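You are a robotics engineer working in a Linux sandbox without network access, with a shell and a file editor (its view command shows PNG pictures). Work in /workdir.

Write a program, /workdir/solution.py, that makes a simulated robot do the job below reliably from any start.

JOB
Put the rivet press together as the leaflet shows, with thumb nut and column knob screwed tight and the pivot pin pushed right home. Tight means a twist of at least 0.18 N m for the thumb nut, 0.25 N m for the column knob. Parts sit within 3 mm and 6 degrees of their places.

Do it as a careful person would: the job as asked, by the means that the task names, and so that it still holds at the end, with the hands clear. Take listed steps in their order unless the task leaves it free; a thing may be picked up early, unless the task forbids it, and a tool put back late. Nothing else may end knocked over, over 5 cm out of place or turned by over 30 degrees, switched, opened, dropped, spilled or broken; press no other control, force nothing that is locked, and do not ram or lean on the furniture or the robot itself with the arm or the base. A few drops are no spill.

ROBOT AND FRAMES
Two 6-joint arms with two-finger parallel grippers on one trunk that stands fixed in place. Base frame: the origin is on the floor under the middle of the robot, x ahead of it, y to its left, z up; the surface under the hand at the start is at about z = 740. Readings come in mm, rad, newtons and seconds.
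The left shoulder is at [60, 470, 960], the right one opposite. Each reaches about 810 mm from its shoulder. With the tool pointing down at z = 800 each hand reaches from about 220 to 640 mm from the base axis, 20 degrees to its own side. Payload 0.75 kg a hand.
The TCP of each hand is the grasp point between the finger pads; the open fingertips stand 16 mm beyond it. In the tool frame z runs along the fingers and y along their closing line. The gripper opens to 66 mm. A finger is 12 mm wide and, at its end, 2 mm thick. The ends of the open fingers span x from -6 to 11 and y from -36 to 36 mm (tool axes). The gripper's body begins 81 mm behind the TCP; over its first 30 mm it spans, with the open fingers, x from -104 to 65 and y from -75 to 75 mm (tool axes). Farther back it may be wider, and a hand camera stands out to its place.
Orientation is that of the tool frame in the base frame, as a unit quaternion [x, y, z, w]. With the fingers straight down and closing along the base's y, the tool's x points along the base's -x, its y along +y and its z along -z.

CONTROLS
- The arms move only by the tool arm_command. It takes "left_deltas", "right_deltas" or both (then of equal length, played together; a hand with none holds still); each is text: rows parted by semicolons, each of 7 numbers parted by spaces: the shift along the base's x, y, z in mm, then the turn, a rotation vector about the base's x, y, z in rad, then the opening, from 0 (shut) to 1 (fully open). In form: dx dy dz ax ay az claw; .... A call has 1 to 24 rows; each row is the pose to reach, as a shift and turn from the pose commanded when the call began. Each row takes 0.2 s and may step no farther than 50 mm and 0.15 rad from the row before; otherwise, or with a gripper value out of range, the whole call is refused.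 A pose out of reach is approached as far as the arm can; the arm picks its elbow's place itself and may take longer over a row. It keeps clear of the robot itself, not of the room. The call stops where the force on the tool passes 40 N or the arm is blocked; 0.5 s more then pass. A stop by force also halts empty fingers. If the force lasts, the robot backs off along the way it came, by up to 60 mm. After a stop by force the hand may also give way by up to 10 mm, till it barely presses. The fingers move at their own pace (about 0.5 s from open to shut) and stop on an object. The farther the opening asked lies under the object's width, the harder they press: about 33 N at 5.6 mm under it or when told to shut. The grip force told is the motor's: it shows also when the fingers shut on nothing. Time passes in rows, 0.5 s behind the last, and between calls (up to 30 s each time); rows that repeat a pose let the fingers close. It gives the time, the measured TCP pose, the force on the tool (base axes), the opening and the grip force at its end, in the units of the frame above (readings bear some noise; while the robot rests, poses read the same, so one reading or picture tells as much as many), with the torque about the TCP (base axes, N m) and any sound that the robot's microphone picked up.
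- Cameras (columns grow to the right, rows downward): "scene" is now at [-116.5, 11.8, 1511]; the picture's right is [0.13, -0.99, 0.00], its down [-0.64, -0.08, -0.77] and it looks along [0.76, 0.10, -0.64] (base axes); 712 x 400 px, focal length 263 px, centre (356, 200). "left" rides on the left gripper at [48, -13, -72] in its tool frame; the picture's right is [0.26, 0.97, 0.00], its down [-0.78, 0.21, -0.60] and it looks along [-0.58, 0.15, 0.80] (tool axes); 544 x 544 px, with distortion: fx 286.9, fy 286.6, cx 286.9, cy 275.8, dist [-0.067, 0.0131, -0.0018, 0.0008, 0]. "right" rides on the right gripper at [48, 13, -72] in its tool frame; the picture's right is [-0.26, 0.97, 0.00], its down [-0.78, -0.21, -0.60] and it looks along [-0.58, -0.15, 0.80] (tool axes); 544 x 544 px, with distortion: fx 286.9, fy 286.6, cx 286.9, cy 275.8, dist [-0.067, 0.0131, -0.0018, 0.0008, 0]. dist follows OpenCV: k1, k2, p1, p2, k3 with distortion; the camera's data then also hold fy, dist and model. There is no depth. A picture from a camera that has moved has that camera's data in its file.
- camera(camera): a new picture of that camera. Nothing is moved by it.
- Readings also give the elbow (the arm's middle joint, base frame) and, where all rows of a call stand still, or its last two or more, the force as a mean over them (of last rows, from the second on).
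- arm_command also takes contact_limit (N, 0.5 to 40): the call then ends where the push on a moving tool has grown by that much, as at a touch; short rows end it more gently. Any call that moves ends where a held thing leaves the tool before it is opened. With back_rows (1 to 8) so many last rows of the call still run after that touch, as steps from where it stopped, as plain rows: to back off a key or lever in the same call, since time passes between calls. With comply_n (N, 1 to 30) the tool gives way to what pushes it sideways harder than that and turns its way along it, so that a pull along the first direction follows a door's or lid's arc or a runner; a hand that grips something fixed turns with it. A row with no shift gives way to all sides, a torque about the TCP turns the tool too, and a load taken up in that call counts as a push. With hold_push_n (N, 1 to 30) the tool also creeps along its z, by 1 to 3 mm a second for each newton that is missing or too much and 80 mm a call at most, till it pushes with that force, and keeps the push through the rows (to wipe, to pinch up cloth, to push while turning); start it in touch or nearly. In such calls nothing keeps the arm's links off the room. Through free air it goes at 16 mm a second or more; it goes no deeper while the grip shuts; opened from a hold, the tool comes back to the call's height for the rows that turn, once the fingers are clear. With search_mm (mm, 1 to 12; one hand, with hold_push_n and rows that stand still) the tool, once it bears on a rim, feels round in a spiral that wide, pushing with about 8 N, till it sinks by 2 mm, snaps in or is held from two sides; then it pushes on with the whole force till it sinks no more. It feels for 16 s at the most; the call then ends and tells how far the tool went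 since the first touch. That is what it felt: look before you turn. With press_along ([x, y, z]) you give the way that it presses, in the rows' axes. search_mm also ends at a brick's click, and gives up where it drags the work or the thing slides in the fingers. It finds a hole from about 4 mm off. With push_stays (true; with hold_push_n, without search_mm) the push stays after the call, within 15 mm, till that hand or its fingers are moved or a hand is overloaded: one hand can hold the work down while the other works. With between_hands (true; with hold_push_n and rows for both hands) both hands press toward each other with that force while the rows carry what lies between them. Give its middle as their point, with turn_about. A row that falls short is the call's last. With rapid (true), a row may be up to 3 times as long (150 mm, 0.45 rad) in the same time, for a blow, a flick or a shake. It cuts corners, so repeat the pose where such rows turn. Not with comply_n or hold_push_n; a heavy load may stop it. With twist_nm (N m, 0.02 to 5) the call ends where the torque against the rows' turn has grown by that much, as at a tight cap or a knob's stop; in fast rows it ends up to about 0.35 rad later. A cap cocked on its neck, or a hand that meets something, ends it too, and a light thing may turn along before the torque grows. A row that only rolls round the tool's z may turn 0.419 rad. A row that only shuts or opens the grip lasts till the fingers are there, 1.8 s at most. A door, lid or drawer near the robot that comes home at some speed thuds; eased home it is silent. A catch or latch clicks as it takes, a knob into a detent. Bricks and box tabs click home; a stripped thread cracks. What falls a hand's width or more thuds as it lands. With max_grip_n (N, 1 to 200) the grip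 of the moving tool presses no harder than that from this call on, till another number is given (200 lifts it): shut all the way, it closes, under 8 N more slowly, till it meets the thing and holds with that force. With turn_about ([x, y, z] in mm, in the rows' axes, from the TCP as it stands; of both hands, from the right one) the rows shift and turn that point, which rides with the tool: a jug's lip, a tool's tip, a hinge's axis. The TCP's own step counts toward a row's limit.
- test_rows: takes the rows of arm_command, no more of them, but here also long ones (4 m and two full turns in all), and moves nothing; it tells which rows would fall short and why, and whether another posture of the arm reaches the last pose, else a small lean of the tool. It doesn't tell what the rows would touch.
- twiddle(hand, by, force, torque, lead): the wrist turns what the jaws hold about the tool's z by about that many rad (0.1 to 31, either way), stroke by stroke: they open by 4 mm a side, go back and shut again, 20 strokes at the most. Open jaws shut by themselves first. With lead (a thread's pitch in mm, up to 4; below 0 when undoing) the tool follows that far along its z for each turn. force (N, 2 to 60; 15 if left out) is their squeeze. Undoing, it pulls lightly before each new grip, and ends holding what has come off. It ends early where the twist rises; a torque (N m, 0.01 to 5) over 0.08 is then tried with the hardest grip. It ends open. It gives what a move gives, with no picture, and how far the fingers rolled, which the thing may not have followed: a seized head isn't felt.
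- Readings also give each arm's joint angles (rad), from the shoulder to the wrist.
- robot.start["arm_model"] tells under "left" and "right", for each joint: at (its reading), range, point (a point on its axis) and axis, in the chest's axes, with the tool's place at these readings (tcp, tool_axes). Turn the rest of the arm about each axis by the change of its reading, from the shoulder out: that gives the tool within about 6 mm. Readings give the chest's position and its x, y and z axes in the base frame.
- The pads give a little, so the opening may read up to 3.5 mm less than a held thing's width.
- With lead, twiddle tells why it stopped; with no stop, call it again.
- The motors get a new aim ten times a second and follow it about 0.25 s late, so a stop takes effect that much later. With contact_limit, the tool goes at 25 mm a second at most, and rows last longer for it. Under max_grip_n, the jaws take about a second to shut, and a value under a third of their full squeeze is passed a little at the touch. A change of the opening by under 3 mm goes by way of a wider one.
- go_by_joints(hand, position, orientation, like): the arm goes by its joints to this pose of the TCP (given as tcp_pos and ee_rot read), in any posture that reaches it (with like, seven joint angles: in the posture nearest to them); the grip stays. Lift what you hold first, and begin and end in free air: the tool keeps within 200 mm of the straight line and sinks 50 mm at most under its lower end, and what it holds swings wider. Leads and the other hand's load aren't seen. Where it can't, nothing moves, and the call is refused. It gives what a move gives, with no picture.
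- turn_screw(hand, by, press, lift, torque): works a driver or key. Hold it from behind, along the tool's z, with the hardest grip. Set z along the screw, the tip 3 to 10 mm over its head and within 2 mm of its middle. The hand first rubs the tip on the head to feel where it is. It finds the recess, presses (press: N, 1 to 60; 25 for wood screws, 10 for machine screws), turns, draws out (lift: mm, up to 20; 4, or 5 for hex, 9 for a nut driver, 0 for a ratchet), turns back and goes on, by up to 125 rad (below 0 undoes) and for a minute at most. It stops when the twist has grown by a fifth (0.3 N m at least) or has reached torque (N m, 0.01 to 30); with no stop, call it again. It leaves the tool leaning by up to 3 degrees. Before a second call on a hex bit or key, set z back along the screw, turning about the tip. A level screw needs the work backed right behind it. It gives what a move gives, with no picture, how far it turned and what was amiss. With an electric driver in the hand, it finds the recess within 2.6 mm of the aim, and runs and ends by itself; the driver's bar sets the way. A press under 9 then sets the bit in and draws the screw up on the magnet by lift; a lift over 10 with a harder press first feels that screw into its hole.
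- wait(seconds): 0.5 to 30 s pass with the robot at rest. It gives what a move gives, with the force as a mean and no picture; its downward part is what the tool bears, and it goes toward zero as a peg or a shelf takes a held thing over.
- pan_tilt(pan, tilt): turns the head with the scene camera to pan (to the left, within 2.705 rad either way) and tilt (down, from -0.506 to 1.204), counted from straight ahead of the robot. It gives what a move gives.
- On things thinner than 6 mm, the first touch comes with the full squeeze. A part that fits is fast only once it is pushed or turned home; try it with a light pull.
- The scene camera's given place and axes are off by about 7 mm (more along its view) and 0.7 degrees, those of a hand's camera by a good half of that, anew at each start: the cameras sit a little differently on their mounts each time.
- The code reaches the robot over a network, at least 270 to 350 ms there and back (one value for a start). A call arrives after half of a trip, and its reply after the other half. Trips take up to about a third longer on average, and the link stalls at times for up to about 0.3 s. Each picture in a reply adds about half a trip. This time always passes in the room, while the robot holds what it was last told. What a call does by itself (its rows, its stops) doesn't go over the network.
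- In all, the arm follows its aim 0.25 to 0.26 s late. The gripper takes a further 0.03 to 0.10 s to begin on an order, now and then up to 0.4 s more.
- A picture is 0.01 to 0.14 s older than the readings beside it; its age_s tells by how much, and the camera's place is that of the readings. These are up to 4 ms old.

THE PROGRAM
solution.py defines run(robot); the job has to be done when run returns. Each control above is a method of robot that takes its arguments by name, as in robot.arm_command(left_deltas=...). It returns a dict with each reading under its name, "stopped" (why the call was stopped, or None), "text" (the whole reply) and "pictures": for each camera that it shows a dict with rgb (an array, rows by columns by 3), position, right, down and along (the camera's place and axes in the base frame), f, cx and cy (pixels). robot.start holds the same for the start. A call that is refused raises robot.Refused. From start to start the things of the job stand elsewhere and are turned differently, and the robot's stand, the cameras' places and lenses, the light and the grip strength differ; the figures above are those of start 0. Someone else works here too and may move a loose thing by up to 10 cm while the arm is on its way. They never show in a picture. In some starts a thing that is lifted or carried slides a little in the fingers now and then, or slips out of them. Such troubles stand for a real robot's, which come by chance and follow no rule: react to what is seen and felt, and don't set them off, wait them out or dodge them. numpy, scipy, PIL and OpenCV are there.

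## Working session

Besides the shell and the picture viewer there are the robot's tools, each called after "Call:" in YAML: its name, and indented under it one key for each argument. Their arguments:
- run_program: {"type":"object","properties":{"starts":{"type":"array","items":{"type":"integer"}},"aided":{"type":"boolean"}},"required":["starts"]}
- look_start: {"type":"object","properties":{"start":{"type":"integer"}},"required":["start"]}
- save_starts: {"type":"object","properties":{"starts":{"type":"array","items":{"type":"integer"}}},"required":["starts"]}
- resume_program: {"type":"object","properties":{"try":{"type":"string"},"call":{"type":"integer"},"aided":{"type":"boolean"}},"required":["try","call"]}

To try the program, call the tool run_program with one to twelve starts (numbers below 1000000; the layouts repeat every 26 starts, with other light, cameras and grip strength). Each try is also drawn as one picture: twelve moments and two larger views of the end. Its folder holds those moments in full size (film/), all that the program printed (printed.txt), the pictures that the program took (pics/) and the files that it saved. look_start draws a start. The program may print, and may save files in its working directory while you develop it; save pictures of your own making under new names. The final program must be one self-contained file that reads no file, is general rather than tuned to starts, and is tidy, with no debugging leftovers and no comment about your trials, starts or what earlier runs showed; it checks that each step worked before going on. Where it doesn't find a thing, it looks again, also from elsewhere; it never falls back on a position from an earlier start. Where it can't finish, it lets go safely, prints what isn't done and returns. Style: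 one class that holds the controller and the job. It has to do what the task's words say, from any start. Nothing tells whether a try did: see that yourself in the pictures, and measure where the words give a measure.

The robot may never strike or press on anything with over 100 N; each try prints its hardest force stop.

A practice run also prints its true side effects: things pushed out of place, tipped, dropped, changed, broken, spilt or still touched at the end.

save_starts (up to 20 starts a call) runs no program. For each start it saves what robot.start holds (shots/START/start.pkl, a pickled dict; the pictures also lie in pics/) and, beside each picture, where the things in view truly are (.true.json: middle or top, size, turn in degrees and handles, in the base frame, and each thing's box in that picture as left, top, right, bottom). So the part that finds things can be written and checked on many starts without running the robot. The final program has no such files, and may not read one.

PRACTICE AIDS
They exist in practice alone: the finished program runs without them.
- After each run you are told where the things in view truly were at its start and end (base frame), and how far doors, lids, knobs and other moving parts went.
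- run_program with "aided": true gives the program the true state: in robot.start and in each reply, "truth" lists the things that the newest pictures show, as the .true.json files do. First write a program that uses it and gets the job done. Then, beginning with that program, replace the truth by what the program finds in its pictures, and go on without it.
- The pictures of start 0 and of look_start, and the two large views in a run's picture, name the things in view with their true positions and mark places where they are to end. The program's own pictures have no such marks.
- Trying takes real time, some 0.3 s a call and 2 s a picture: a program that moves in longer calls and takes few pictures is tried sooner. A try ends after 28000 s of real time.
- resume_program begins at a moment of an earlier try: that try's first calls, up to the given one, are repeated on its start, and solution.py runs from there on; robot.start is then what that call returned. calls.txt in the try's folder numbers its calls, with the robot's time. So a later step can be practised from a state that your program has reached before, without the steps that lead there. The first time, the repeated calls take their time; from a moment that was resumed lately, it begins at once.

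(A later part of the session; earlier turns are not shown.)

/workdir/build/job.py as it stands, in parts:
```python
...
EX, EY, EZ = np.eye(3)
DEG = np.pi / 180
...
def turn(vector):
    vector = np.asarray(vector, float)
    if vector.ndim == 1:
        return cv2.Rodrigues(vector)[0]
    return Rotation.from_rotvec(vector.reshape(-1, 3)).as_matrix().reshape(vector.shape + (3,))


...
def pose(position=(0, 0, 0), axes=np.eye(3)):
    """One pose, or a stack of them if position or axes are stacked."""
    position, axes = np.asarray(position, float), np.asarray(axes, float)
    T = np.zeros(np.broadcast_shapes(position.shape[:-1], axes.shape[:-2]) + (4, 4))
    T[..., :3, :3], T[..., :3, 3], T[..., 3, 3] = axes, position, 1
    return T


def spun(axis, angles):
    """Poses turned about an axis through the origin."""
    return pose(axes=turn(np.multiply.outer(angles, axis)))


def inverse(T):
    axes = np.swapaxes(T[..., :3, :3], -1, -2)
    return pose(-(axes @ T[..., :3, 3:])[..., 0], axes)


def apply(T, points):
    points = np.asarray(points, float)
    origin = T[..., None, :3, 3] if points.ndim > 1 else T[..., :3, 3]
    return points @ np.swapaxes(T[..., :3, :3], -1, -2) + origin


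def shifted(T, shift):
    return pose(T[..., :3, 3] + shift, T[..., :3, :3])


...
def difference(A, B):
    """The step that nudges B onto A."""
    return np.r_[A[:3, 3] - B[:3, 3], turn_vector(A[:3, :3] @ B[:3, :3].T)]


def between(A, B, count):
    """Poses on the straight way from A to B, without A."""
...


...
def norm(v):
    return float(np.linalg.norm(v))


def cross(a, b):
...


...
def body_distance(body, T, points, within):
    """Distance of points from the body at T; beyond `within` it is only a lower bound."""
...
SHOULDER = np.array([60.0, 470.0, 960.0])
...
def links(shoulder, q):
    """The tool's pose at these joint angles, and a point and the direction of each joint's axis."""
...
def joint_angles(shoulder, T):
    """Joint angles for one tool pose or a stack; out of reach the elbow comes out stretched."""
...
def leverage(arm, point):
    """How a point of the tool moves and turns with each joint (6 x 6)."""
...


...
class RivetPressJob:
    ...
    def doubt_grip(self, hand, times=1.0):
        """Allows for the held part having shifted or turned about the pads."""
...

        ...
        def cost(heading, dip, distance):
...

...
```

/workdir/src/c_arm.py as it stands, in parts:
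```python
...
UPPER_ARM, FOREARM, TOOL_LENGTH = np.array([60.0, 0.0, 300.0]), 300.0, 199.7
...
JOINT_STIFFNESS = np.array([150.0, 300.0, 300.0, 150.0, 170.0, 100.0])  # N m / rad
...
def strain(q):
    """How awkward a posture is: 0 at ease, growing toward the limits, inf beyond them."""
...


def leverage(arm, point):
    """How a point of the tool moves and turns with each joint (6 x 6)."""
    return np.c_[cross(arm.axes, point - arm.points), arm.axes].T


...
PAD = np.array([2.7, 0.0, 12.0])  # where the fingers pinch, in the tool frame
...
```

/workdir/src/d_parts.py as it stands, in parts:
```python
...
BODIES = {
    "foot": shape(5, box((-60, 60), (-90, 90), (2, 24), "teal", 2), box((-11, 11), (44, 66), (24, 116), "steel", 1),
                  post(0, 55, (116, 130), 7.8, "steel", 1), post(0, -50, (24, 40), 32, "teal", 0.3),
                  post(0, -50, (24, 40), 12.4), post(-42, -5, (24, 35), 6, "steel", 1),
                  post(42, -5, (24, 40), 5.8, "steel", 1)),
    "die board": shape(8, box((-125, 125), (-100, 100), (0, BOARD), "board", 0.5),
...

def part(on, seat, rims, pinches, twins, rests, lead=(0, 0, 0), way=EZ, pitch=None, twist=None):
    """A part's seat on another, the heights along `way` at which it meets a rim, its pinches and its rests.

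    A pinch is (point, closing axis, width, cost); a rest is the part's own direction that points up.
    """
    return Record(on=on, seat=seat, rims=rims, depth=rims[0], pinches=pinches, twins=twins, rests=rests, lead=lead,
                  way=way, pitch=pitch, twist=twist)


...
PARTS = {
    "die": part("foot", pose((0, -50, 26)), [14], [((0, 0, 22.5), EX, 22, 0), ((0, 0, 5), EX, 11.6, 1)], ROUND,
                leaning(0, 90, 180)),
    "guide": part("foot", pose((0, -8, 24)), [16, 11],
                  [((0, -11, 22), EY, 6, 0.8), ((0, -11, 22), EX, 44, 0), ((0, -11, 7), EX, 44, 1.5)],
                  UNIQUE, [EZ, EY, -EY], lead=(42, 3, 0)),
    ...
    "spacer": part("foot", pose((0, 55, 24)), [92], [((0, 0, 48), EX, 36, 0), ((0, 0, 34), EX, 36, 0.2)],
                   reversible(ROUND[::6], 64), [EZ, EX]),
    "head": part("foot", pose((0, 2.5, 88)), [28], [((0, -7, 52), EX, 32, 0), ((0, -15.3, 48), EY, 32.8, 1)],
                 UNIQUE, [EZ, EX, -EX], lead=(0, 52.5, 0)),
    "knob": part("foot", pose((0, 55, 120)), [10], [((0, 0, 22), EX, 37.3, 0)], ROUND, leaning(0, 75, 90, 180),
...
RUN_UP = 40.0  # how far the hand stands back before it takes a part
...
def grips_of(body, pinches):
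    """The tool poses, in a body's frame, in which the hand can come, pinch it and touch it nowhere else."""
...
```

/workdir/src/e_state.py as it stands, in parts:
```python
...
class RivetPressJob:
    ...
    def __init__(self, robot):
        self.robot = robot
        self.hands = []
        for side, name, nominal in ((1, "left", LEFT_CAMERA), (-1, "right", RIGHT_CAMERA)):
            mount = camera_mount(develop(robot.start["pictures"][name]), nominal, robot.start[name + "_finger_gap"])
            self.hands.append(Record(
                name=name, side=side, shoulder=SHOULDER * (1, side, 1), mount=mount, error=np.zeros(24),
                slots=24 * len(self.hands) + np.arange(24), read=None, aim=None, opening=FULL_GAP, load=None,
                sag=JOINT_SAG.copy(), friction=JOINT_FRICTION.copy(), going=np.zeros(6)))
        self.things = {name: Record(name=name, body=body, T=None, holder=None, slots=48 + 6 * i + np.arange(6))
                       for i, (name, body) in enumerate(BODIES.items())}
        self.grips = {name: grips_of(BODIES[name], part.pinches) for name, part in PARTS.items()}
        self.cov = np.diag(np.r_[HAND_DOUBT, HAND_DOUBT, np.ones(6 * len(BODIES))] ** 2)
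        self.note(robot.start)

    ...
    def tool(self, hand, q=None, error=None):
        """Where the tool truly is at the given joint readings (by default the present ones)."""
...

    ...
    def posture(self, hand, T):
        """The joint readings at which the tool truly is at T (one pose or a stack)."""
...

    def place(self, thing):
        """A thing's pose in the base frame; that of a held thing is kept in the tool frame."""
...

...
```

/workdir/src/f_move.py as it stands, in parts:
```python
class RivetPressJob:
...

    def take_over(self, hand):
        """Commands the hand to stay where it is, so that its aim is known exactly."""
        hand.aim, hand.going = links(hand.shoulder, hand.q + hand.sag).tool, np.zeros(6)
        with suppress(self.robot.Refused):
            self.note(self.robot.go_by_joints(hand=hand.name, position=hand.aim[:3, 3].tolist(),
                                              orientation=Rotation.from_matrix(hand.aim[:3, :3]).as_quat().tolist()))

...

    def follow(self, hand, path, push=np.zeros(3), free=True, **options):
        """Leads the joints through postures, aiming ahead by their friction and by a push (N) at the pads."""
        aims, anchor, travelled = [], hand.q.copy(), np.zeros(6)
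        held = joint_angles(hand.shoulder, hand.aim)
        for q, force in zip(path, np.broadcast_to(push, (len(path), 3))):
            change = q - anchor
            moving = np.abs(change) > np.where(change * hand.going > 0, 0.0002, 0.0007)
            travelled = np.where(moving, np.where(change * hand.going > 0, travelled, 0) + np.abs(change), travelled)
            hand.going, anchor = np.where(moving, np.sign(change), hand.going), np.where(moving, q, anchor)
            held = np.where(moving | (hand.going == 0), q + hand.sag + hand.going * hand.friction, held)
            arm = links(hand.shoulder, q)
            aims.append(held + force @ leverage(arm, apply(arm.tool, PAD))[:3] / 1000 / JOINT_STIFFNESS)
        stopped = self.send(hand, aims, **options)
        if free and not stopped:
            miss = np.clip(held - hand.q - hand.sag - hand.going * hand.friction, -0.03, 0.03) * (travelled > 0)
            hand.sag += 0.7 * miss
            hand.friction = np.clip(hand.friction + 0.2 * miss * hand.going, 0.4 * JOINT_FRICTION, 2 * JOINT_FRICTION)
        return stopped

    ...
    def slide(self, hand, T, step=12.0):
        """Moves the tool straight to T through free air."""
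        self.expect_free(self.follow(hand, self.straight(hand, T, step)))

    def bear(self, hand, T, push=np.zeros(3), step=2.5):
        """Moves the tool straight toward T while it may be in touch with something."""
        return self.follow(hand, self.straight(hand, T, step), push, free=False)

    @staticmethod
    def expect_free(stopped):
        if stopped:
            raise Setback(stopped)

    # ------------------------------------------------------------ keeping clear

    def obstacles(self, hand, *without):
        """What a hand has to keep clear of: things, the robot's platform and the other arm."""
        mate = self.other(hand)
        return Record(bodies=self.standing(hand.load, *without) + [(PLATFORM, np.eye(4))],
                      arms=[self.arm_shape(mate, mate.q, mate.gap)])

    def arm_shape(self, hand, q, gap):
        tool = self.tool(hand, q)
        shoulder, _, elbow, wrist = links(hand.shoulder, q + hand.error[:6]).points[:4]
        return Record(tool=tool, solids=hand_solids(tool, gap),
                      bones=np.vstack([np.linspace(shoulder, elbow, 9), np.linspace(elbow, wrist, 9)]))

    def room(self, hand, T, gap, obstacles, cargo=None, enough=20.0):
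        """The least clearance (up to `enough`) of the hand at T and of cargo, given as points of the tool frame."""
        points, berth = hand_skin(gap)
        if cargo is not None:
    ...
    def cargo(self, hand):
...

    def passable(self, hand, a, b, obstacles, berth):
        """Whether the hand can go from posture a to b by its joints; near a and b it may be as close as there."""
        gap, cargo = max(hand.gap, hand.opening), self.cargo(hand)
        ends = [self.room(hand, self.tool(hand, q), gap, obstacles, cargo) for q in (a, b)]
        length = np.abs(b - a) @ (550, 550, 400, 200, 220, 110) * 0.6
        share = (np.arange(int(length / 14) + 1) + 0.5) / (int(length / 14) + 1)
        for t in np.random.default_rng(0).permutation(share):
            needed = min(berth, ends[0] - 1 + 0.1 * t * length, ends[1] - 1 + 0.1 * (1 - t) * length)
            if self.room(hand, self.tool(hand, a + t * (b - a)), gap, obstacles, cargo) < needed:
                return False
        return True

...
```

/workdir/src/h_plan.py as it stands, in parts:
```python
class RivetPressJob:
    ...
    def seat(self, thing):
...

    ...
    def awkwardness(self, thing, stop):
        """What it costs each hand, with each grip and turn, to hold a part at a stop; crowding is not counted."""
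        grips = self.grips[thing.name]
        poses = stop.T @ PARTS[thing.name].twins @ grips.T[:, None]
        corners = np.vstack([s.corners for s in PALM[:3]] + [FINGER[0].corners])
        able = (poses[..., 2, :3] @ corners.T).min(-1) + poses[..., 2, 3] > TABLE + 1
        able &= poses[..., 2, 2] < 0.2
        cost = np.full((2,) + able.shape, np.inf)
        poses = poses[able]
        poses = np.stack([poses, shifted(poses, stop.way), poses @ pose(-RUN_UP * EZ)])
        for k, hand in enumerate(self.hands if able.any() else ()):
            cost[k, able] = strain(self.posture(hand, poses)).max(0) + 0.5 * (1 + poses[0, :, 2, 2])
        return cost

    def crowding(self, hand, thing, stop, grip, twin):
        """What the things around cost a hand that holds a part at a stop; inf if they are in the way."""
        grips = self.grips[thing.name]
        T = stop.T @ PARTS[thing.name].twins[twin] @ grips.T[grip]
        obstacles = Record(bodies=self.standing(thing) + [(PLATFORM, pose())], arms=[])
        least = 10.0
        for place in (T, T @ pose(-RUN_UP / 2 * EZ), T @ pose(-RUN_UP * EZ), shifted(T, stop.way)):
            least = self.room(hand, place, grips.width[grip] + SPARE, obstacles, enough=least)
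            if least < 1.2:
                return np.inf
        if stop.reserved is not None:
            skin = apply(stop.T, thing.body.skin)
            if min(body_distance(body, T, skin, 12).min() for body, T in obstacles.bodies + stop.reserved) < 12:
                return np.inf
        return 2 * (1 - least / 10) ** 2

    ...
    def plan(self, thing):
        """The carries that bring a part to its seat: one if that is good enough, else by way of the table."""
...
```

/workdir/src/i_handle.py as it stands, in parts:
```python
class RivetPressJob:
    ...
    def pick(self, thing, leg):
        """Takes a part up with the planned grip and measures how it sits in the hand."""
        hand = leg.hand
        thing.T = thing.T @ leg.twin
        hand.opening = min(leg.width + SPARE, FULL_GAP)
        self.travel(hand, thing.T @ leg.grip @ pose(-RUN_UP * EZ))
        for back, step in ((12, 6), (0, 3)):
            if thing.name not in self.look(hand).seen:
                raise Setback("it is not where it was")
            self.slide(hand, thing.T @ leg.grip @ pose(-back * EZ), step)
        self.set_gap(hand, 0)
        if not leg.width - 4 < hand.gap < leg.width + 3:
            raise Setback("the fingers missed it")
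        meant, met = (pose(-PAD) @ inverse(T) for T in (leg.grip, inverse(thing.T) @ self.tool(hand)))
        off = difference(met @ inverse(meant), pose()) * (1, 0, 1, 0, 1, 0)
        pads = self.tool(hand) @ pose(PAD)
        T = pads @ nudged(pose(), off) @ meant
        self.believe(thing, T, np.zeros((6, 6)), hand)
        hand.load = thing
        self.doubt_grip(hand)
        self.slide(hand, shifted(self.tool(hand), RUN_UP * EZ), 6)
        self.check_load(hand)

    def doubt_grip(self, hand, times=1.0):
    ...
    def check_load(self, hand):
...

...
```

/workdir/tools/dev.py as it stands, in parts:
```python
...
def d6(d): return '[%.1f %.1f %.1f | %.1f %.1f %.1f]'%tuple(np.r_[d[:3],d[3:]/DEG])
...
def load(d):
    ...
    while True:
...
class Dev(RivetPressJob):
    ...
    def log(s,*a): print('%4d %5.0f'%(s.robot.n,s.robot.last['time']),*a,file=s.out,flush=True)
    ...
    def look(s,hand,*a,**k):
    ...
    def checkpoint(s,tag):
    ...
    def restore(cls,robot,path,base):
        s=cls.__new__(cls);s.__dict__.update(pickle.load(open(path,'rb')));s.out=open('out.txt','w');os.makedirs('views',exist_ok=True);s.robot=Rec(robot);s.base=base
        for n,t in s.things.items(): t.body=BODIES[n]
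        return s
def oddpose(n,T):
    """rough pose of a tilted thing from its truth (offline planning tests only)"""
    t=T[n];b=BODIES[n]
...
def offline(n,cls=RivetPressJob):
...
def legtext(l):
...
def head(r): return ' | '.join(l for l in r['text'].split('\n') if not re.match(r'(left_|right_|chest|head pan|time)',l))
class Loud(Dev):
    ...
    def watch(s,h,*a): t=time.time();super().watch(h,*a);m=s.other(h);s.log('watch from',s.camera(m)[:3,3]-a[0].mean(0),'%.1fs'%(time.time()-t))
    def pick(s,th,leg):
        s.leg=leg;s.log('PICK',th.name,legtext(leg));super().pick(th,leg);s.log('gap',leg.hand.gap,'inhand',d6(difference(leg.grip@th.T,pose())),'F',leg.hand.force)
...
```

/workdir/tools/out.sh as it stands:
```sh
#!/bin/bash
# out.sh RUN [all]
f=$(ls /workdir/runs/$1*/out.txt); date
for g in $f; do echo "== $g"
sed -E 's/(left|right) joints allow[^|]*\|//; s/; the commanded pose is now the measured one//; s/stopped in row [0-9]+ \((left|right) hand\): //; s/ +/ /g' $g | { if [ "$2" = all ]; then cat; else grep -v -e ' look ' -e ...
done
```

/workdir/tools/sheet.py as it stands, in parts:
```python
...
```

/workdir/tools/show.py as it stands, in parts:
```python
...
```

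```bash
cd /workdir; tools/out.sh 029
```

```text
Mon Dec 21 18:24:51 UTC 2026
== /workdir/runs/029_start10/out.txt
 8 376 STOP the torque grew by the amount asked
 9 377 tight True
 13 388 PICK spacer l w36 ->(441,47) up0 tilt10
 21 403 gap 35.4 inhand [0.4 -0.4 0.5 | -0.5 -1.9 0.1] F [-0.8 -0.4 -3.6]
 24 417 watch from [ 21.4 -198.4 64.1] 10.6s
 26 417 (104.8 [ 1.4 0.4 -0. ]) true (867.0, 0) h 104.8 miss [ 2. -0.2 -0. ] turn [-0.3 -0.1 0.1] F [ 2. -5. -1.2] gap 35.4
 26 417 CHECKPOINT spacer call 186
 30 426 (83.1 [-1.2 1.5 -0. ]) true (845.0, 1) h 82.9 miss [-0.3 -0.6 0. ] turn [-1.1 -0.6 -0.2] F [ 5. -4.5 1. ] gap 35.2
 30 426 rim 92 True
 33 433 (1.4 [ 0.6 0.1 -0. ]) true (764.0, 0) h 0.9 miss [ 0.3 -0.1 -0. ] turn [-0.2 0. -0.2] F [ 1.2 -1. 10.3] gap 35.2
 33 433 home True
 38 440 done h 0.9 miss [ 0.2 0. -0. ] turn [-0.3 -0. -0.1] F gap 
 38 440 CHECKPOINT spacer_done call 198
 39 447 PICK head l w33 ->(394,71) up0 tilt40
 47 460 gap 32.7 inhand [-1.3 -1.3 -0.4 | -0.0 -0.1 0.2] F [ 7.4 -5.4 -8.7]
 49 464 STOP the arm was blocked
 49 464 Traceback (most recent call last):
 File "solution.py", line 11, in run
 j.hover(h,leg);j.review(h,leg,.3);j.checkpoint(n)
 ~~~~~~~^^^^^^^
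 File "/workdir/build/job.py", line 1301, in hover
 self.travel(hand, self.station(hand, leg, part.depth + 25))
 ~~~~~~~~~~~^^^^^^^^^^^^^^^^^^^^^^^^^^^^^^^^^^^^^^^^^^^^^^^^
 File "/workdir/build/job.py", line 1059, in travel
 self.expect_free(self.follow(hand, path + [goal]))
 ~~~~~~~~~~~~~~~~^^^^^^^^^^^^^^^^^^^^^^^^^^^^^^^^^^
 File "/workdir/build/job.py", line 961, in expect_free
 raise Setback(stopped)
job.Setback: the arm was blocked

 49 464 CHECKPOINT fail call 209
```

```bash
cd /workdir; python3 - <<'E'
import sys;sys.path[:0]=['/workdir/tools']
from dev import *
L=load('runs/029_start10')
for n,k,r in L[39:]:
    if 'time' in r:
        last=k.get('left_deltas',';').split(';')
        print(n,len(last),last[-1][:70],r['left_tcp_pos'],r['left_joint angles'],r['left_ft_force'],r['left_torque'],head(r)[50:])
E
python3 tools/show.py 029 out - 272 1 2 43 47
```

```text
arm_command 2  [434.2, 50.0, 868.7] [0.878, 0.737, 0.0, 1.091, -0.103, 1.183, 0.396] [1.7, -2.0, -1.3] [-0.07, -0.06, -0.02] 2.967, -2.967]
arm_command 14  133.80159 18.91057 -59.06135 -0.16544 -0.49655 0.23591 0.70909 [568.8, 64.5, 833.8] [0.789, 0.862, 0.0, 1.141, -0.688, 0.637, 0.977] [1.6, -1.1, 1.7] [0.07, 0.07, 0.08] .014, -2.094]
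arm_command 6  18.68191 -3.63793 -16.35269 -0.00122 -0.00158 0.00998 0.70909 [585.0, 62.7, 811.8] [0.771, 0.953, 0.0, 1.038, -0.667, 0.644, 0.946] [-5.2, 5.3, 1.2] [-0.04, -0.03, -0.04] .014, -2.094]
arm_command 6  8.23843 -5.44238 -7.49868 -0.01529 -0.00781 -0.01133 0.70909 [593.2, 58.7, 803.2] [0.764, 0.997, 0.0, 0.981, -0.651, 0.637, 0.923] [-6.0, 5.0, 1.0] [-0.01, 0.0, 0.02] .84, -2.094]
arm_command 2  0.00000 -0.00000 0.00000 -0.00000 0.00000 -0.00000 0.00000 [594.2, 59.0, 803.2] [0.763, 0.998, 0.0, 0.979, -0.654, 0.637, 0.925] [-5.9, 5.0, 2.9] [0.02, -0.01, 0.02] .84, -2.094]
arm_command 8  2.56398 0.49625 65.87335 -0.01719 -0.02653 0.01100 0.00000 [588.4, 65.9, 805.6] [0.763, 0.986, 0.0, 0.976, -0.602, 0.702, 0.874] [7.4, -5.4, -8.7] [-0.21, -0.07, -0.01] .84, -2.094]
arm_command 24  -209.58858 35.00224 185.37469 0.18255 0.08573 -1.71432 0.00000 [581.9, 74.6, 811.9] [0.763, 0.983, 0.0, 0.929, -0.534, 0.829, 0.778] [1.8, -1.9, -3.3] [0.02, 0.14, 0.02] .84, -2.269] | stops so far: 1 | stopped in row 5 (left hand): the arm was blocked; the commanded pose is now the measured one
go_by_joints 2  [580.7, 75.9, 811.0] [0.763, 0.983, 0.0, 0.929, -0.529, 0.836, 0.768] [-4.3, 3.2, -6.2] [-0.11, -0.04, -0.05] 
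```

View /workdir/v/out.png

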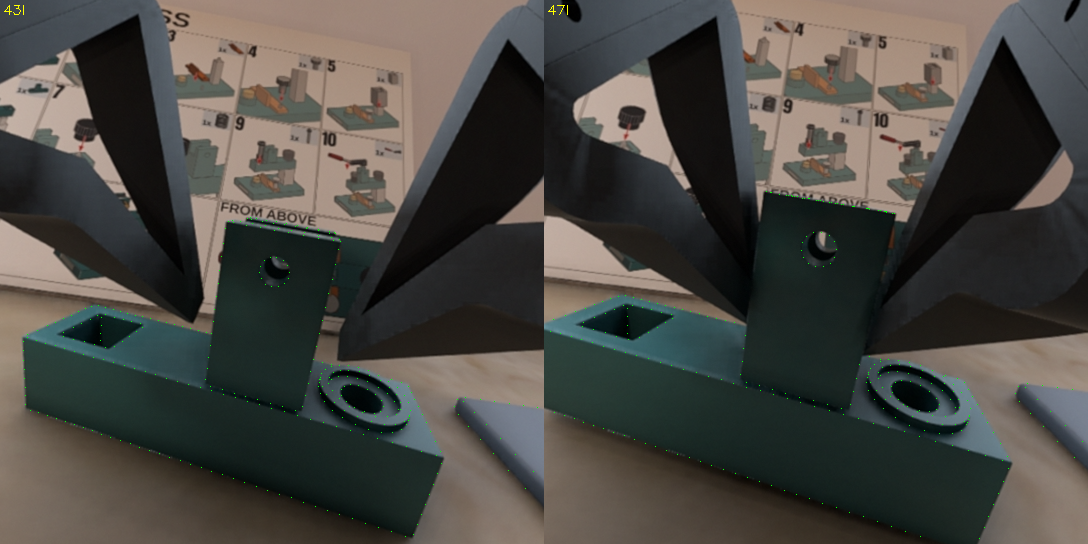

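```bash
cd /workdir
cat > solution.py <<'E'
import sys;sys.path[:0]=['/workdir/tools']
from dev import *
def burden(j,h,q):
    arm=links(h.shoulder,q);r=lambda p:norm((p-h.shoulder)[:2])
    return .75*r(arm.points[2])+.6*r(arm.points[3])+1.2*r(arm.tool[:3,3])
def hoisted(j,h,q,rise,pitch):
    arm=links(h.shoulder,q);ax=arm.axes[1];w=arm.points[3];e=arm.points[2]
    T=pose(w)@spun(ax,pitch)@pose(-w)@arm.tool
    d=np.linspace(.3,-.7,101);P=shifted(T,apply(pose(e)@spun(ax,d)@pose(-e),w)-w)
    low=apply(P,j.cargo(h))[...,2].min(1)-apply(arm.tool,j.cargo(h))[:,2].min()
    return joint_angles(h.shoulder,P[np.abs(low-rise).argmin()])
def run(robot):
    j=Loud.restore(robot,'/workdir/runs/029_start10/cp_fail.pkl',209)
    try:
        th=j.things['head'];leg=j.leg;h=leg.hand;h.sag=np.array([0,-30,-12,0,-3,0])/1e3;j.take_over(h);q0=h.q.copy()
        def st(tag): j.log(tag,'q',h.q/DEG,'burden %.0f'%burden(j,h,h.q),'lag',1e3*(joint_angles(h.shoulder,h.aim)-h.q),'F',h.force,j.tool(h)[:3,3])
        for pitch in(0,6,12,18,24,30):
            q=hoisted(j,h,q0,45,pitch*DEG);j.follow(h,np.linspace(h.q,q,7)[1:],free=False);st('pitch %d'%pitch)
            q=h.q.copy();j.follow(h,[q-[0,.02*k,0,0,0,0] for k in(1,2,3,4,4)],free=False);st('   up')
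            j.follow(h,np.linspace(h.q,q,4)[1:],free=False);st('   down')
        j.doubt_grip(h);j.look(h);j.log(d6(difference(leg.grip@th.T,pose())))
        T=shifted(j.tool(h),(-60,60,60));j.slide(h,T,8)
        for dz in(20,-20,20,-20): j.slide(h,shifted(j.tool(h),dz*EZ),5);st('dz')
    except Exception: j.log(traceback.format_exc());j.checkpoint("fail")
E
```

```text
(no output)
```

Call:
resume_program:
  try: "029_start10"
  call: 209

```text
start 10: the program ran to its end; ended at 506 s after 25 calls; force stops 0; side effects: press head is still touched; picture: runs/030_start10/film.png
truly, at the start (base frame, mm): press foot middle [392.0, 72.0, 805.0], turned -117.0 degrees; brass die middle [408.0, 409.0, 754.0], turned 76.0 degrees; edge guide middle [383.0, 278.0, 756.0], turned -150.0 degrees; column spacer middle [467.0, 459.0, 781.0], turned -45.0 degrees; press head middle [607.0, 81.0, 784.0], turned -12.0 degrees; return spring middle [543.0, -99.0, 762.0], turned 127.0 degrees; press ram middle [496.0, -362.0, 785.0], turned -4.0 degrees; press lever middle [543.0, -245.0, 785.0], turned -90.0 degrees; pivot pin middle [478.0, -159.0, 765.0], turned 156.0 degrees; thumb nut middle [512.0, 250.0, 767.0], turned 138.0 degrees; column knob middle [569.0, 365.0, 764.0], turned 52.0 degrees; die board middle [554.0, 352.0, 750.0], turned -91.0 degrees; ram board middle [543.0, -170.0, 759.0], turned -90.0 degrees; leaflet middle [802.0, 151.0, 873.0], turned -89.0 degrees
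truly, at the end (base frame, mm): press foot middle [392.0, 72.0, 805.0], turned -117.0 degrees; brass die middle [347.0, 95.0, 780.0], turned 34.0 degrees; edge guide middle [385.0, 76.0, 780.0], turned -116.0 degrees; column spacer middle [441.0, 47.0, 796.0], turned -27.0 degrees; press head middle [504.0, 168.0, 804.0], turned -6.0 degrees; return spring middle [543.0, -99.0, 762.0], turned 127.0 degrees; press ram middle [496.0, -362.0, 785.0], turned -4.0 degrees; press lever middle [543.0, -245.0, 785.0], turned -90.0 degrees; pivot pin middle [478.0, -159.0, 765.0], turned 156.0 degrees; thumb nut middle [369.0, 37.0, 790.0], turned -16.0 degrees; column knob middle [569.0, 365.0, 764.0], turned 52.0 degrees; die board middle [554.0, 352.0, 750.0], turned -91.0 degrees; leaflet middle [802.0, 151.0, 873.0], turned -89.0 degrees; ram board middle [543.0, -170.0, 759.0], turned -90.0 degrees
```

```bash
cd /workdir; tools/out.sh 030
```

```text
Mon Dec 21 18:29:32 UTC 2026
== /workdir/runs/030_start10/out.txt
 2 466 pitch 0 q [-43.7 56.5 44.6 26.6 55.6 -39.1] burden 1356 lag [ 0.5 -33.2 -31.1 -2.9 7.7 14.3] F [-4.6 4.3 -6.1] [593.7 72.7 846.2]
 4 469 STOP the arm was blocked
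 4 469 up q [-43.6 56.5 43.5 25.1 56.9 -38.1] burden 1356 lag [ -0.4 -29.7 -12.7 5. -7.3 -0.9] F [-3.8 3.7 -4.5] [591.8 71.2 849.8]
 5 471 down q [-43.6 56.4 44.7 26.1 55.3 -39.2] burden 1356 lag [ -3.4 -28. -5.6 11.1 -3.2 -4.3] F [ 1.5 -2.6 -3.9] [593.4 71.8 846.3]
 6 473 pitch 6 q [-43.6 56.5 41.6 24.1 63.3 -34.7] burden 1341 lag [ -2.5 -59.3 -9.7 6. -5.1 4.1] F [-1.8 2.9 -6.8] [582.3 81.6 853.2]
 7 475 up q [-43.7 56.5 41. 23.9 63.8 -34.4] burden 1342 lag [ -1.6 -135.3 0.7 9.5 -14. -0.2] F [ 11. -10.6 -10.7] [582.2 80.5 856.5]
 9 478 STOP the arm was blocked
 9 478 down q [-43.7 56.5 41.6 23.3 63.5 -34.8] burden 1340 lag [ 0.2 -30.8 -10.8 4. -8.8 2.1] F [-4.6 3.4 -5.2] [580.2 79.8 853.3]
 10 480 pitch 12 q [-43.7 56.4 40.9 22.9 69.6 -31.7] burden 1319 lag [ 0.9 -56.9 -27.5 4.1 7.7 12.3] F [-2.5 1.2 -7.5] [567.6 93.2 851.8]
 12 483 STOP the arm was blocked
 12 483 up q [-43.7 56.3 40.5 22.3 69.9 -31.4] burden 1319 lag [ -0.2 -29. -14.7 4.3 -0.3 -0.4] F [-4.7 4.7 -4.7] [567.2 91.9 854.2]
 13 485 down q [-43.7 57.1 41.2 22.5 69. -32.3] burden 1319 lag [ -2.5 -16.6 -8. 8.7 1.3 4.5] F [ 0.7 0.5 -2.9] [566.2 92.8 842.3]
 14 487 pitch 18 q [-43.7 57.2 39.6 21.9 76.4 -28.1] burden 1298 lag [ -2.7 -70.8 -23.9 6.3 4.6 -0.4] F [ 0.9 0.1 -7.4] [552.6 106.6 846. ]
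 15 489 up q [-43.7 56.9 38.5 21.6 76.9 -27.9] burden 1301 lag [ -2.9 -130.6 -4.7 11.8 -4. -3.3] F [ 15.2 -14.4 -8.7] [554.3 103.9 854.8]
 16 490 down q [-43.7 58.4 39.2 21.5 76.2 -28.3] burden 1300 lag [ -2.4 -24.9 3.8 8.5 -5.5 -2.1] F [ 2.5 -1. -2.4] [551.3 105.8 835.2]
 17 492 pitch 24 q [-43.7 56.5 38.8 21.4 82.2 -25.9] burden 1278 lag [ -2.1 -59.3 -29.9 9.8 19.2 9. ] F [ 4.9 -4.8 -6.8] [540.1 117. 855. ]
 18 494 up q [-43.8 55.5 37.3 21.6 83.7 -25.4] burden 1277 lag [ -0.4 -117.7 -4. 5.6 -7.6 -0.3] F [ 5.6 -5.3 -9.7] [541.6 115.7 873.8]
 19 496 down q [-43.8 57.1 39. 21.1 81.6 -26.3] burden 1279 lag [ 3.9 -14.6 -7.4 3. 0.8 1. ] F [ 1.2 -1.3 -3.2] [538.6 115.6 847.3]
 20 498 pitch 30 q [-43.6 57. 38. 21.2 88.3 -23.7] burden 1256 lag [ 1.6 -68.1 -16.3 10. 9.2 8.7] F [ 2.8 -2.4 -6.9] [526. 131.3 853.7]
 21 500 up q [-43.6 53. 37.7 21.4 88.8 -23.4] burden 1251 lag [ 1.9 -64.9 -11.5 6.2 -0. 3.5] F [ 8.9 -8.6 -4.7] [530.3 128.2 896.4]
 22 502 down q [-43.6 58. 38. 20.6 88.1 -23.9] burden 1257 lag [ 1.5 -21.3 -2.3 9. -5.3 -0.4] F [-3.7 4.2 -4. ] [524. 130.9 843.4]
 23 502 [-0.1 -1.6 -0.3 | -0.2 -1.0 0.3]
 25 506 STOP the arm was blocked
 25 506 Traceback (most recent call last):
 File "solution.py", line 22, in run
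 T=shifted(j.tool(h),(-60,60,60));j.slide(h,T,8)
 ~~~~~~~^^^^^^^
 File "/workdir/build/job.py", line 952, in slide
 self.expect_free(self.follow(hand, self.straight(hand, T, step)))
 ~~~~~~~~~~~~~~~~^^^^^^^^^^^^^^^^^^^^^^^^^^^^^^^^^^^^^^^^^^^^^^^^^
 File "/workdir/build/job.py", line 961, in expect_free
 raise Setback(stopped)
job.Setback: the arm was blocked

 25 506 CHECKPOINT fail call 234
```

```bash
cd /workdir; cat > /tmp/t2.py <<'E'
import sys;sys.path[:0]=['/workdir/tools']
from dev import *
np.set_printoptions(precision=2)
def G(arm):
    S,_,E,W=arm.points[:4];t=arm.tool
    pts=[(.93,S+.62*(E-S)),(.397,E+.35*(W-E)),(.276,E+.85*(W-E)),(.085,W+45*t[:3,2]),(.11,W+90*t[:3,2]),(.42,W+110*t[:3,2]),(.14,W+165*t[:3,2])]
    return sum(m*9.81*cross((p-S)/1000,-EZ)@arm.axes[1] for m,p in pts)
for run,a in(('029',42),('030',0)):
  for n,k,r in load(glob.glob('runs/%s*'%run)[0])[a:]:
    if n=='arm_command':
        read=pose(r['left_tcp_pos'],Rotation.from_quat(r['left_ee_rot']).as_matrix());q=joint_angles(SHOULDER,read);arm=links(SHOULDER,q)
        J=leverage(arm,read[:3,3]);J[:3]/=1000;tau=np.r_[r['left_ft_force'],r['left_torque']]@J
        print(q[1:3]/DEG,'r %.0f'%norm((read[:3,3]-SHOULDER)[:2]),'tau',tau[:5],'G %.2f'%G(arm),'sum %.2f'%(G(arm)+tau[1]),bool(r['stopped']))
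E
python3 /tmp/t2.py; cat tools/torq.py
```

```text
[54.48 59.65] r 664 tau [ 0.62  0.26  1.52 -0.12  1.07] G 8.96 sum 9.21 False
[57.01 56.45] r 673 tau [ 0.22  0.55  1.71 -0.22  1.12] G 9.09 sum 9.63 False
[57.16 56.22] r 674 tau [ 0.27 -0.73  0.97 -0.06  1.  ] G 9.09 sum 8.37 False
[56.39 56.  ] r 665 tau [ 0.13  4.15  0.64 -0.3  -1.02] G 9.05 sum 13.20 False
[56.3  53.19] r 655 tau [-0.26  1.87  0.64 -0.27 -0.18] G 9.04 sum 10.91 True
[56.51 44.56] r 664 tau [ 0.39  4.63  3.63 -0.56  1.46] G 9.17 sum 13.80 False
[56.54 43.47] r 665 tau [ 0.46  2.61  1.6  -0.2   0.39] G 9.18 sum 11.79 True
[56.4  44.71] r 665 tau [-0.75  2.33  0.89 -0.43 -0.23] G 9.17 sum 11.49 False
[56.54 41.61] r 650 tau [ 0.75  4.64  3.09 -0.43  0.93] G 9.13 sum 13.76 False
[56.51 41.02] r 651 tau [-1.15  5.44  0.64 -0.68 -2.26] G 9.13 sum 14.57 False
[56.42 41.62] r 651 tau [ 0.11  2.51  1.75 -0.32  0.54] G 9.13 sum 11.64 True
[56.4  40.92] r 632 tau [-0.37  4.86  3.05 -0.77  0.67] G 9.05 sum 13.92 False
[56.4  40.31] r 632 tau [-0.21  2.28  1.17 -0.31  0.05] G 9.06 sum 11.34 True
[57.1  41.21] r 631 tau [ 0.58  1.84  0.99 -0.14  0.16] G 9.07 sum 10.91 False
[57.2  39.57] r 612 tau [ 0.39  4.3   2.12 -0.45 -0.08] G 9.00 sum 13.30 False
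[56.9  38.46] r 615 tau [-1.4   3.3  -1.55 -0.48 -3.86] G 9.01 sum 12.31 False
[58.38 39.18] r 612 tau [ 0.45  1.2   0.25 -0.04 -0.4 ] G 9.03 sum 10.23 False
[56.54 38.77] r 597 tau [-0.57  3.16  0.44 -0.52 -1.51] G 8.92 sum 12.08 False
[55.51 37.28] r 598 tau [-0.56  5.01  1.35 -0.74 -1.57] G 8.90 sum 13.91 False
[57.13 39.03] r 596 tau [-0.14  1.74  0.63 -0.27 -0.28] G 8.93 sum 10.68 False
[57.04 37.99] r 577 tau [-0.17  3.39  1.01 -0.48 -1.01] G 8.86 sum 12.25 False
[52.98 37.71] r 582 tau [-0.92  2.04 -0.9  -0.42 -2.43] G 8.75 sum 10.79 False
[58.02 37.95] r 576 tau [ 0.68  2.89  2.35 -0.24  1.05] G 8.88 sum 11.77 False
[55.02 49.63] r 549 tau [ 0.71  3.8   3.56 -0.5   1.48] G 8.62 sum 12.42 True
import sys;sys.path[:0]=['/workdir/tools','/workdir/src']
from ex import *
np.set_printoptions(precision=1,linewidth=200)
L=load(sys.argv[1]);st=L[0][2];h=sys.argv[2]
rd=lambda r:(np.array(r[h+'_tcp_pos']),Rot.from_quat(r[h+'_ee_rot']).as_matrix())
cmd=rd(st)
for i,(n,k,r) in enumerate(L):
    if n!='arm_command' or h+'_deltas' not in k: continue
    row=np.array(k[h+'_deltas'].split(';')[-1].split(),float)
    cmd=(cmd[0]+row[:3],Rot.from_rotvec(row[3:6]).as_matrix()@cmd[1])
    qc=ik(h,*cmd);qm=ik(h,*rd(r));P,R,O,A=fk(h,qm,True)
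    F=np.array(r.get(h+'_mean force',r[h+'_ft_force']));tau=np.cross(A,P-O)@F/1000+A@np.array(r[h+'_torque'])
    print(i,'tau',-tau,'cmd-q',(qc-qm)*1e3,F,r['stopped'] and 'STOP')
    if r['stopped']: cmd=rd(r)
```

```bash
cd /workdir
python3 - <<'E'
s=open('src/c_arm.py').read()
s=s.replace('''def leverage(''','''def shoulder_reserve(shoulder, q, mass):
    """How much more torque (N m) the shoulder has than it needs to raise the arm with a load, for a stack too."""
    lean, slope = q[..., 1], q[..., 1] + q[..., 2] - np.pi / 2
    elbow = UPPER_ARM[2] * np.sin(lean) + UPPER_ARM[0] * np.cos(lean)
    wrist = elbow + FOREARM * np.cos(slope)
    tool = wrist + TOOL_LENGTH * (np.cos(slope) * np.cos(q[..., 4]) - np.sin(slope) * np.sin(q[..., 4]) * np.cos(q[..., 3]))
    return SHOULDER_TORQUE - (0.75 * elbow + 0.6 * wrist + (0.6 + mass) * tool) * GRAVITY / 1000


def leverage(''').replace("shoulder_reserve(shoulder, q, mass)","shoulder_reserve(q, mass)")
s=s.replace('''DOWN = ''','''SHOULDER_TORQUE, GRAVITY = 11.7, 9.81
DOWN = ''')
open('src/c_arm.py','w').write(s)

s=open('src/d_parts.py').read()
s=s.replace("pitch=None, twist=None):","pitch=None, twist=None, mass=0.08):").replace("way=way, pitch=pitch, twist=twist)","way=way, pitch=pitch, twist=twist, mass=mass)")
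s=s.replace("lead=(0, 52.5, 0))","lead=(0, 52.5, 0), mass=0.46)").replace("64), [EZ, EX]),","64), [EZ, EX], mass=0.15),")
open('src/d_parts.py','w').write(s)

s=open('src/e_state.py').read()
s=s.replace("going=np.zeros(6)))","going=np.zeros(6), give=np.zeros(6)))")
open('src/e_state.py','w').write(s)

s=open('src/f_move.py').read()
s=s.replace('''    def take_over(self, hand):
        """Commands the hand to stay where it is, so that its aim is known exactly."""
        hand.aim, hand.going = links(hand.shoulder, hand.q + hand.sag).tool, np.zeros(6)
''','''    @staticmethod
    def mass(hand):
        return PARTS[hand.load.name].mass if hand.load else 0.0

    def give(self, hand, q, push):
        """How far the joints' aims have to lead them to carry the load and to push (N) at the pads."""
        arm = links(hand.shoulder, q)
        force = push + self.mass(hand) * GRAVITY * EZ
        return force @ leverage(arm, apply(arm.tool, PAD))[:3] / 1000 / JOINT_STIFFNESS

    def take_over(self, hand):
        """Commands the hand to stay where it is, so that its aim is known exactly."""
        hand.going, hand.give = np.zeros(6), self.give(hand, hand.q, 0)
        hand.aim = links(hand.shoulder, hand.q + hand.sag + hand.give).tool
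''')
s=s.replace('''        aims, anchor, travelled = [], hand.q.copy(), np.zeros(6)
        held = joint_angles(hand.shoulder, hand.aim)
        for q, force in zip(path, np.broadcast_to(push, (len(path), 3))):
''','''        aims, anchor, travelled = [], hand.q.copy(), np.zeros(6)
        held = joint_angles(hand.shoulder, hand.aim) - hand.give
        for q in self.paced(hand, path):
''')
s=s.replace('''            arm = links(hand.shoulder, q)
            aims.append(held + force @ leverage(arm, apply(arm.tool, PAD))[:3] / 1000 / JOINT_STIFFNESS)
''','''            hand.give = self.give(hand, q, push)
            aims.append(held + hand.give)
''')
s=s.replace('''    def follow(''','''    def paced(self, hand, path):
        """The path with postures put in where the shoulder could not rise fast enough."""
        for a, b in zip([hand.q, *path], path):
            pace = max(0.022 * shoulder_reserve(a, self.mass(hand)), 0.005)
            yield from np.linspace(a, b, int(max(a[1] - b[1], 0) / pace) + 2)[1:]

    def follow(''')
s=s.replace('''            if self.room(hand, self.tool(hand, a + t * (b - a)), gap, obstacles, cargo) < needed:
                return False
''','''            q = a + t * (b - a)
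            if b[1] < a[1] - 0.02 and shoulder_reserve(q, self.mass(hand)) < 0.2:
                return False
            if self.room(hand, self.tool(hand, q), gap, obstacles, cargo) < needed:
                return False
''')
open('src/f_move.py','w').write(s)

s=open('src/h_plan.py').read()
s=s.replace('''            cost[k, able] = strain(self.posture(hand, poses)).max(0) + 0.5 * (1 + poses[0, :, 2, 2])
''','''            q = self.posture(hand, poses)
            lack = np.maximum(1.5 - shoulder_reserve(q[0], PARTS[thing.name].mass), 0)
            toil = 0.5 * lack if stop.T is thing.T else np.where(lack < 1, lack, np.inf)
            cost[k, able] = strain(q).max(0) + 0.5 * (1 + poses[0, :, 2, 2]) + toil
''')
s=s.replace('''        if stop.reserved is not None:
''','''        if stop.T is thing.T and not self.hoist(hand, thing, T, grips.width[grip], obstacles):
            return np.inf
        if stop.reserved is not None:
''')
open('src/h_plan.py','w').write(s)

s=open('src/i_handle.py').read()
s=s.replace('''        self.slide(hand, shifted(self.tool(hand), RUN_UP * EZ), 6)
        self.check_load(hand)
''','''        path = self.hoist(hand, thing, self.tool(hand), hand.gap, None)
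        self.expect_free(self.follow(hand, path, free=False))
        self.check_load(hand)
''')
s=s.replace('''    def pick(''','''    def hoist(self, hand, thing, T, gap, obstacles):
        """Postures that raise a part held at T, or None if they meet the obstacles.

        Where the shoulder is too weak, the elbow raises it and the wrist swings it in until the shoulder can do it.
        """
        q, mass = self.posture(hand, T), PARTS[thing.name].mass
        if shoulder_reserve(q, mass) > 0.6:
            return list(self.posture(hand, between(T, shifted(T, RUN_UP * EZ), 8)))
        cargo = apply(inverse(T) @ self.place(thing), thing.body.skin)
        arm, path = links(hand.shoulder, q), []
        axis, (elbow, wrist) = arm.axes[1], arm.points[2:4]
        swings = apply(pose(elbow) @ spun(axis, np.linspace(0.1, -0.9, 201)) @ pose(-elbow), wrist) - wrist
        floor = apply(T, cargo)[:, 2].min()
        for step in range(1, 40):
            rise, pitch = min(step / 7, 1) * RUN_UP, max(step - 7, 0) * 2.5 * DEG
            pitched = pose(wrist) @ spun(axis, pitch) @ pose(-wrist) @ T
            needed = floor + rise - apply(pitched, cargo)[:, 2].min()
            there = shifted(pitched, swings[np.abs(swings[:, 2] - needed).argmin()])
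            path.append(self.posture(hand, there))
            if obstacles and step >= 7 and (not np.isfinite(strain(path[-1]))
                                            or self.room(hand, there, gap, obstacles, cargo) < 6):
                return None
            if step >= 7 and shoulder_reserve(path[-1], mass) > 0.6:
                break
        return path

    def pick(''')
open('src/i_handle.py','w').write(s)
s=open('tools/dev.py').read()
s=s.replace("        for n,t in s.things.items(): t.body=BODIES[n]\n        return s","        for n,t in s.things.items(): t.body=BODIES[n]\n        for h in s.hands: h.give=getattr(h,'give',np.zeros(6))\n        s.grips={name: grips_of(BODIES[name], part.pinches) for name, part in PARTS.items()}\n        return s")
open('tools/dev.py','w').write(s)
E
python3 tools/build.py; cat > /tmp/p2.py <<'E'
import sys;sys.path[:0]=['/workdir/tools']
from dev import *
print(shoulder_reserve(np.array([-43.6,57,38,21.2,88.3,-23.7])*DEG,.46),shoulder_reserve(np.array([-43.7,56.5,44.6,26.6,55.6,-39])*DEG,.46))
for n in range(26):
    j=offline(n);j.things['foot'].T=pose((345,45,740),turn(EZ*-np.pi/2));th=j.things['head']
    for k,t in j.things.items():
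        if k in PARTS and k!='head' and t.T is not None and (k in('die','guide','thumb nut','spacer') or body_distance(BODIES['foot'],j.things['foot'].T,apply(t.T,t.body.skin),30).min()<25): t.T=j.seat(t) if k in('die','guide','thumb nut','spacer') else None
    t=time.time()
    try:
        legs=j.plan(th);l=legs[0];T=th.T@l.twin@l.grip;p=j.hoist(l.hand,th,T,32,None)
        print(n,th.T[:2,3],[legtext(l) for l in legs],'res %.1f'%shoulder_reserve(j.posture(l.hand,T),.46),len(p),'cost %.1f'%l.cost,'%.1fs'%(time.time()-t))
    except Setback as e: print(n,th.T[:2,3],e,'%.1fs'%(time.time()-t))
E
python3 /tmp/p2.py
```

```text
1454 lines
0.21954000105134952 -0.647673745127479Traceback (most recent call last):
  File "/tmp/p2.py", line 5, in <module>
    j=offline(n);j.things['foot'].T=pose((345,45,740),turn(EZ*-np.pi/2));th=j.things['head']
  File "/workdir/tools/dev.py", line 105, in offline
    P=truepose(k,T);j.believe(j.things[k],oddpose(k,T) if P is None else P,np.eye(6)*1e-4)
  File "/workdir/tools/dev.py", line 18, in truepose
    if n=='pin': return pose(t['centre'],turn(EZ*T['ram board']['yaw']*DEG)@turn(EY*np.pi/2))@pose((0,0,-27))
                                                 ~^^^^^^^^^^^^^
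KeyError: 'ram board'
```

```bash
cd /workdir; sed -i "s/T\['ram board'\]\['yaw'\]/T.get('ram board',T['lever'])['yaw']/" tools/dev.py; python3 /tmp/p2.py
```

```text
0.21954000105134952 -0.647673745127479
0 [443. -82.] ['r w32 ->(348,45) up0 tilt30'] res 1.3 8 cost 3.8 0.0s
1 [ 319.4 -103.8] ['r w33 ->(348,45) up0 tilt70'] res 1.4 8 cost 5.1 0.0s
2 [ 545. -235.] ['r w32 ->(348,45) up0 tilt20'] res 1.9 8 cost 3.9 0.0s
3 [ 604. -200.] ['r w32 ->(348,45) up0 tilt30'] res 0.6 8 cost 4.1 0.0s
4 [677. 141.] ['l w33 ->(348,45) up0 tilt60'] res -1.0 39 cost 7.2 0.1s
5 [ 551. -165.] ['r w32 ->(348,45) up0 tilt30'] res 1.2 8 cost 3.9 0.0s
6 [550. -55.] ['r w32 ->(320,-350) up0 tilt40', 'r w32 ->(348,45) up0 tilt30'] res -0.0 22 cost 7.5 0.2s
7 [ 579. -206.] ['r w32 ->(348,45) up0 tilt30'] res 1.1 8 cost 3.9 0.0s
8 [ 453. -169.] ['r w32 ->(348,45) up0 tilt20'] res 2.6 8 cost 3.8 0.0s
9 [ 371. -302.] ['r w32 ->(348,45) up0 tilt30'] res 4.6 8 cost 3.7 0.0s
10 [607.  81.] ['l w33 ->(348,45) up0 tilt40'] res -0.6 27 cost 5.4 0.0s
11 [354. -34.] ['l w32 ->(348,45) up0 tilt20'] res 0.6 8 cost 3.4 0.0s
12 [ 563. -159.] ['r w32 ->(295,-350) up0 tilt20', 'r w32 ->(348,45) up0 tilt30'] res 0.5 13 cost 7.0 0.2s
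13 [ 584. -183.] ['r w32 ->(348,45) up0 tilt30'] res 1.0 8 cost 4.1 0.0s
14 [ 324. -111.] ['r w32 ->(348,45) up0 tilt30'] res 3.3 8 cost 3.7 0.0s
15 [520. -89.] ['r w32 ->(348,45) up0 tilt40'] res 0.8 8 cost 4.1 0.0s
16 [534. -90.] ['r w32 ->(348,45) up0 tilt40'] res 0.6 8 cost 4.2 0.0s
17 [ 609. -122.] ['r w32 ->(348,45) up0 tilt30'] res -0.1 21 cost 4.5 0.0s
18 [ 626. -452.] ['r w33 ->(348,45) up0 tilt30'] res 0.3 14 cost 5.0 0.0s
19 [ 506. -165.] ['r w33 ->(348,45) up0 tilt10'] res 0.5 10 cost 5.6 0.0s
20 [324. -19.] ['l w32 ->(348,45) up0 tilt10'] res 0.9 8 cost 3.0 0.0s
21 [ 416. -118.] ['r w32 ->(348,45) up0 tilt30'] res 2.7 8 cost 3.8 0.0s
22 [521.   9.] ['r w33 ->(395,-400) up0 tilt40', 'r w32 ->(348,45) up0 tilt40'] res -0.7 28 cost 9.3 0.4s
23 [ 757. -341.] no grip brings it to its place 0.6s
24 [545.  15.] ['r w33 ->(348,45) up0 tilt50'] res -0.7 32 cost 6.2 0.3s
25 [ 545. -185.] ['r w32 ->(348,45) up0 tilt30'] res 1.5 8 cost 3.7 0.0s
```

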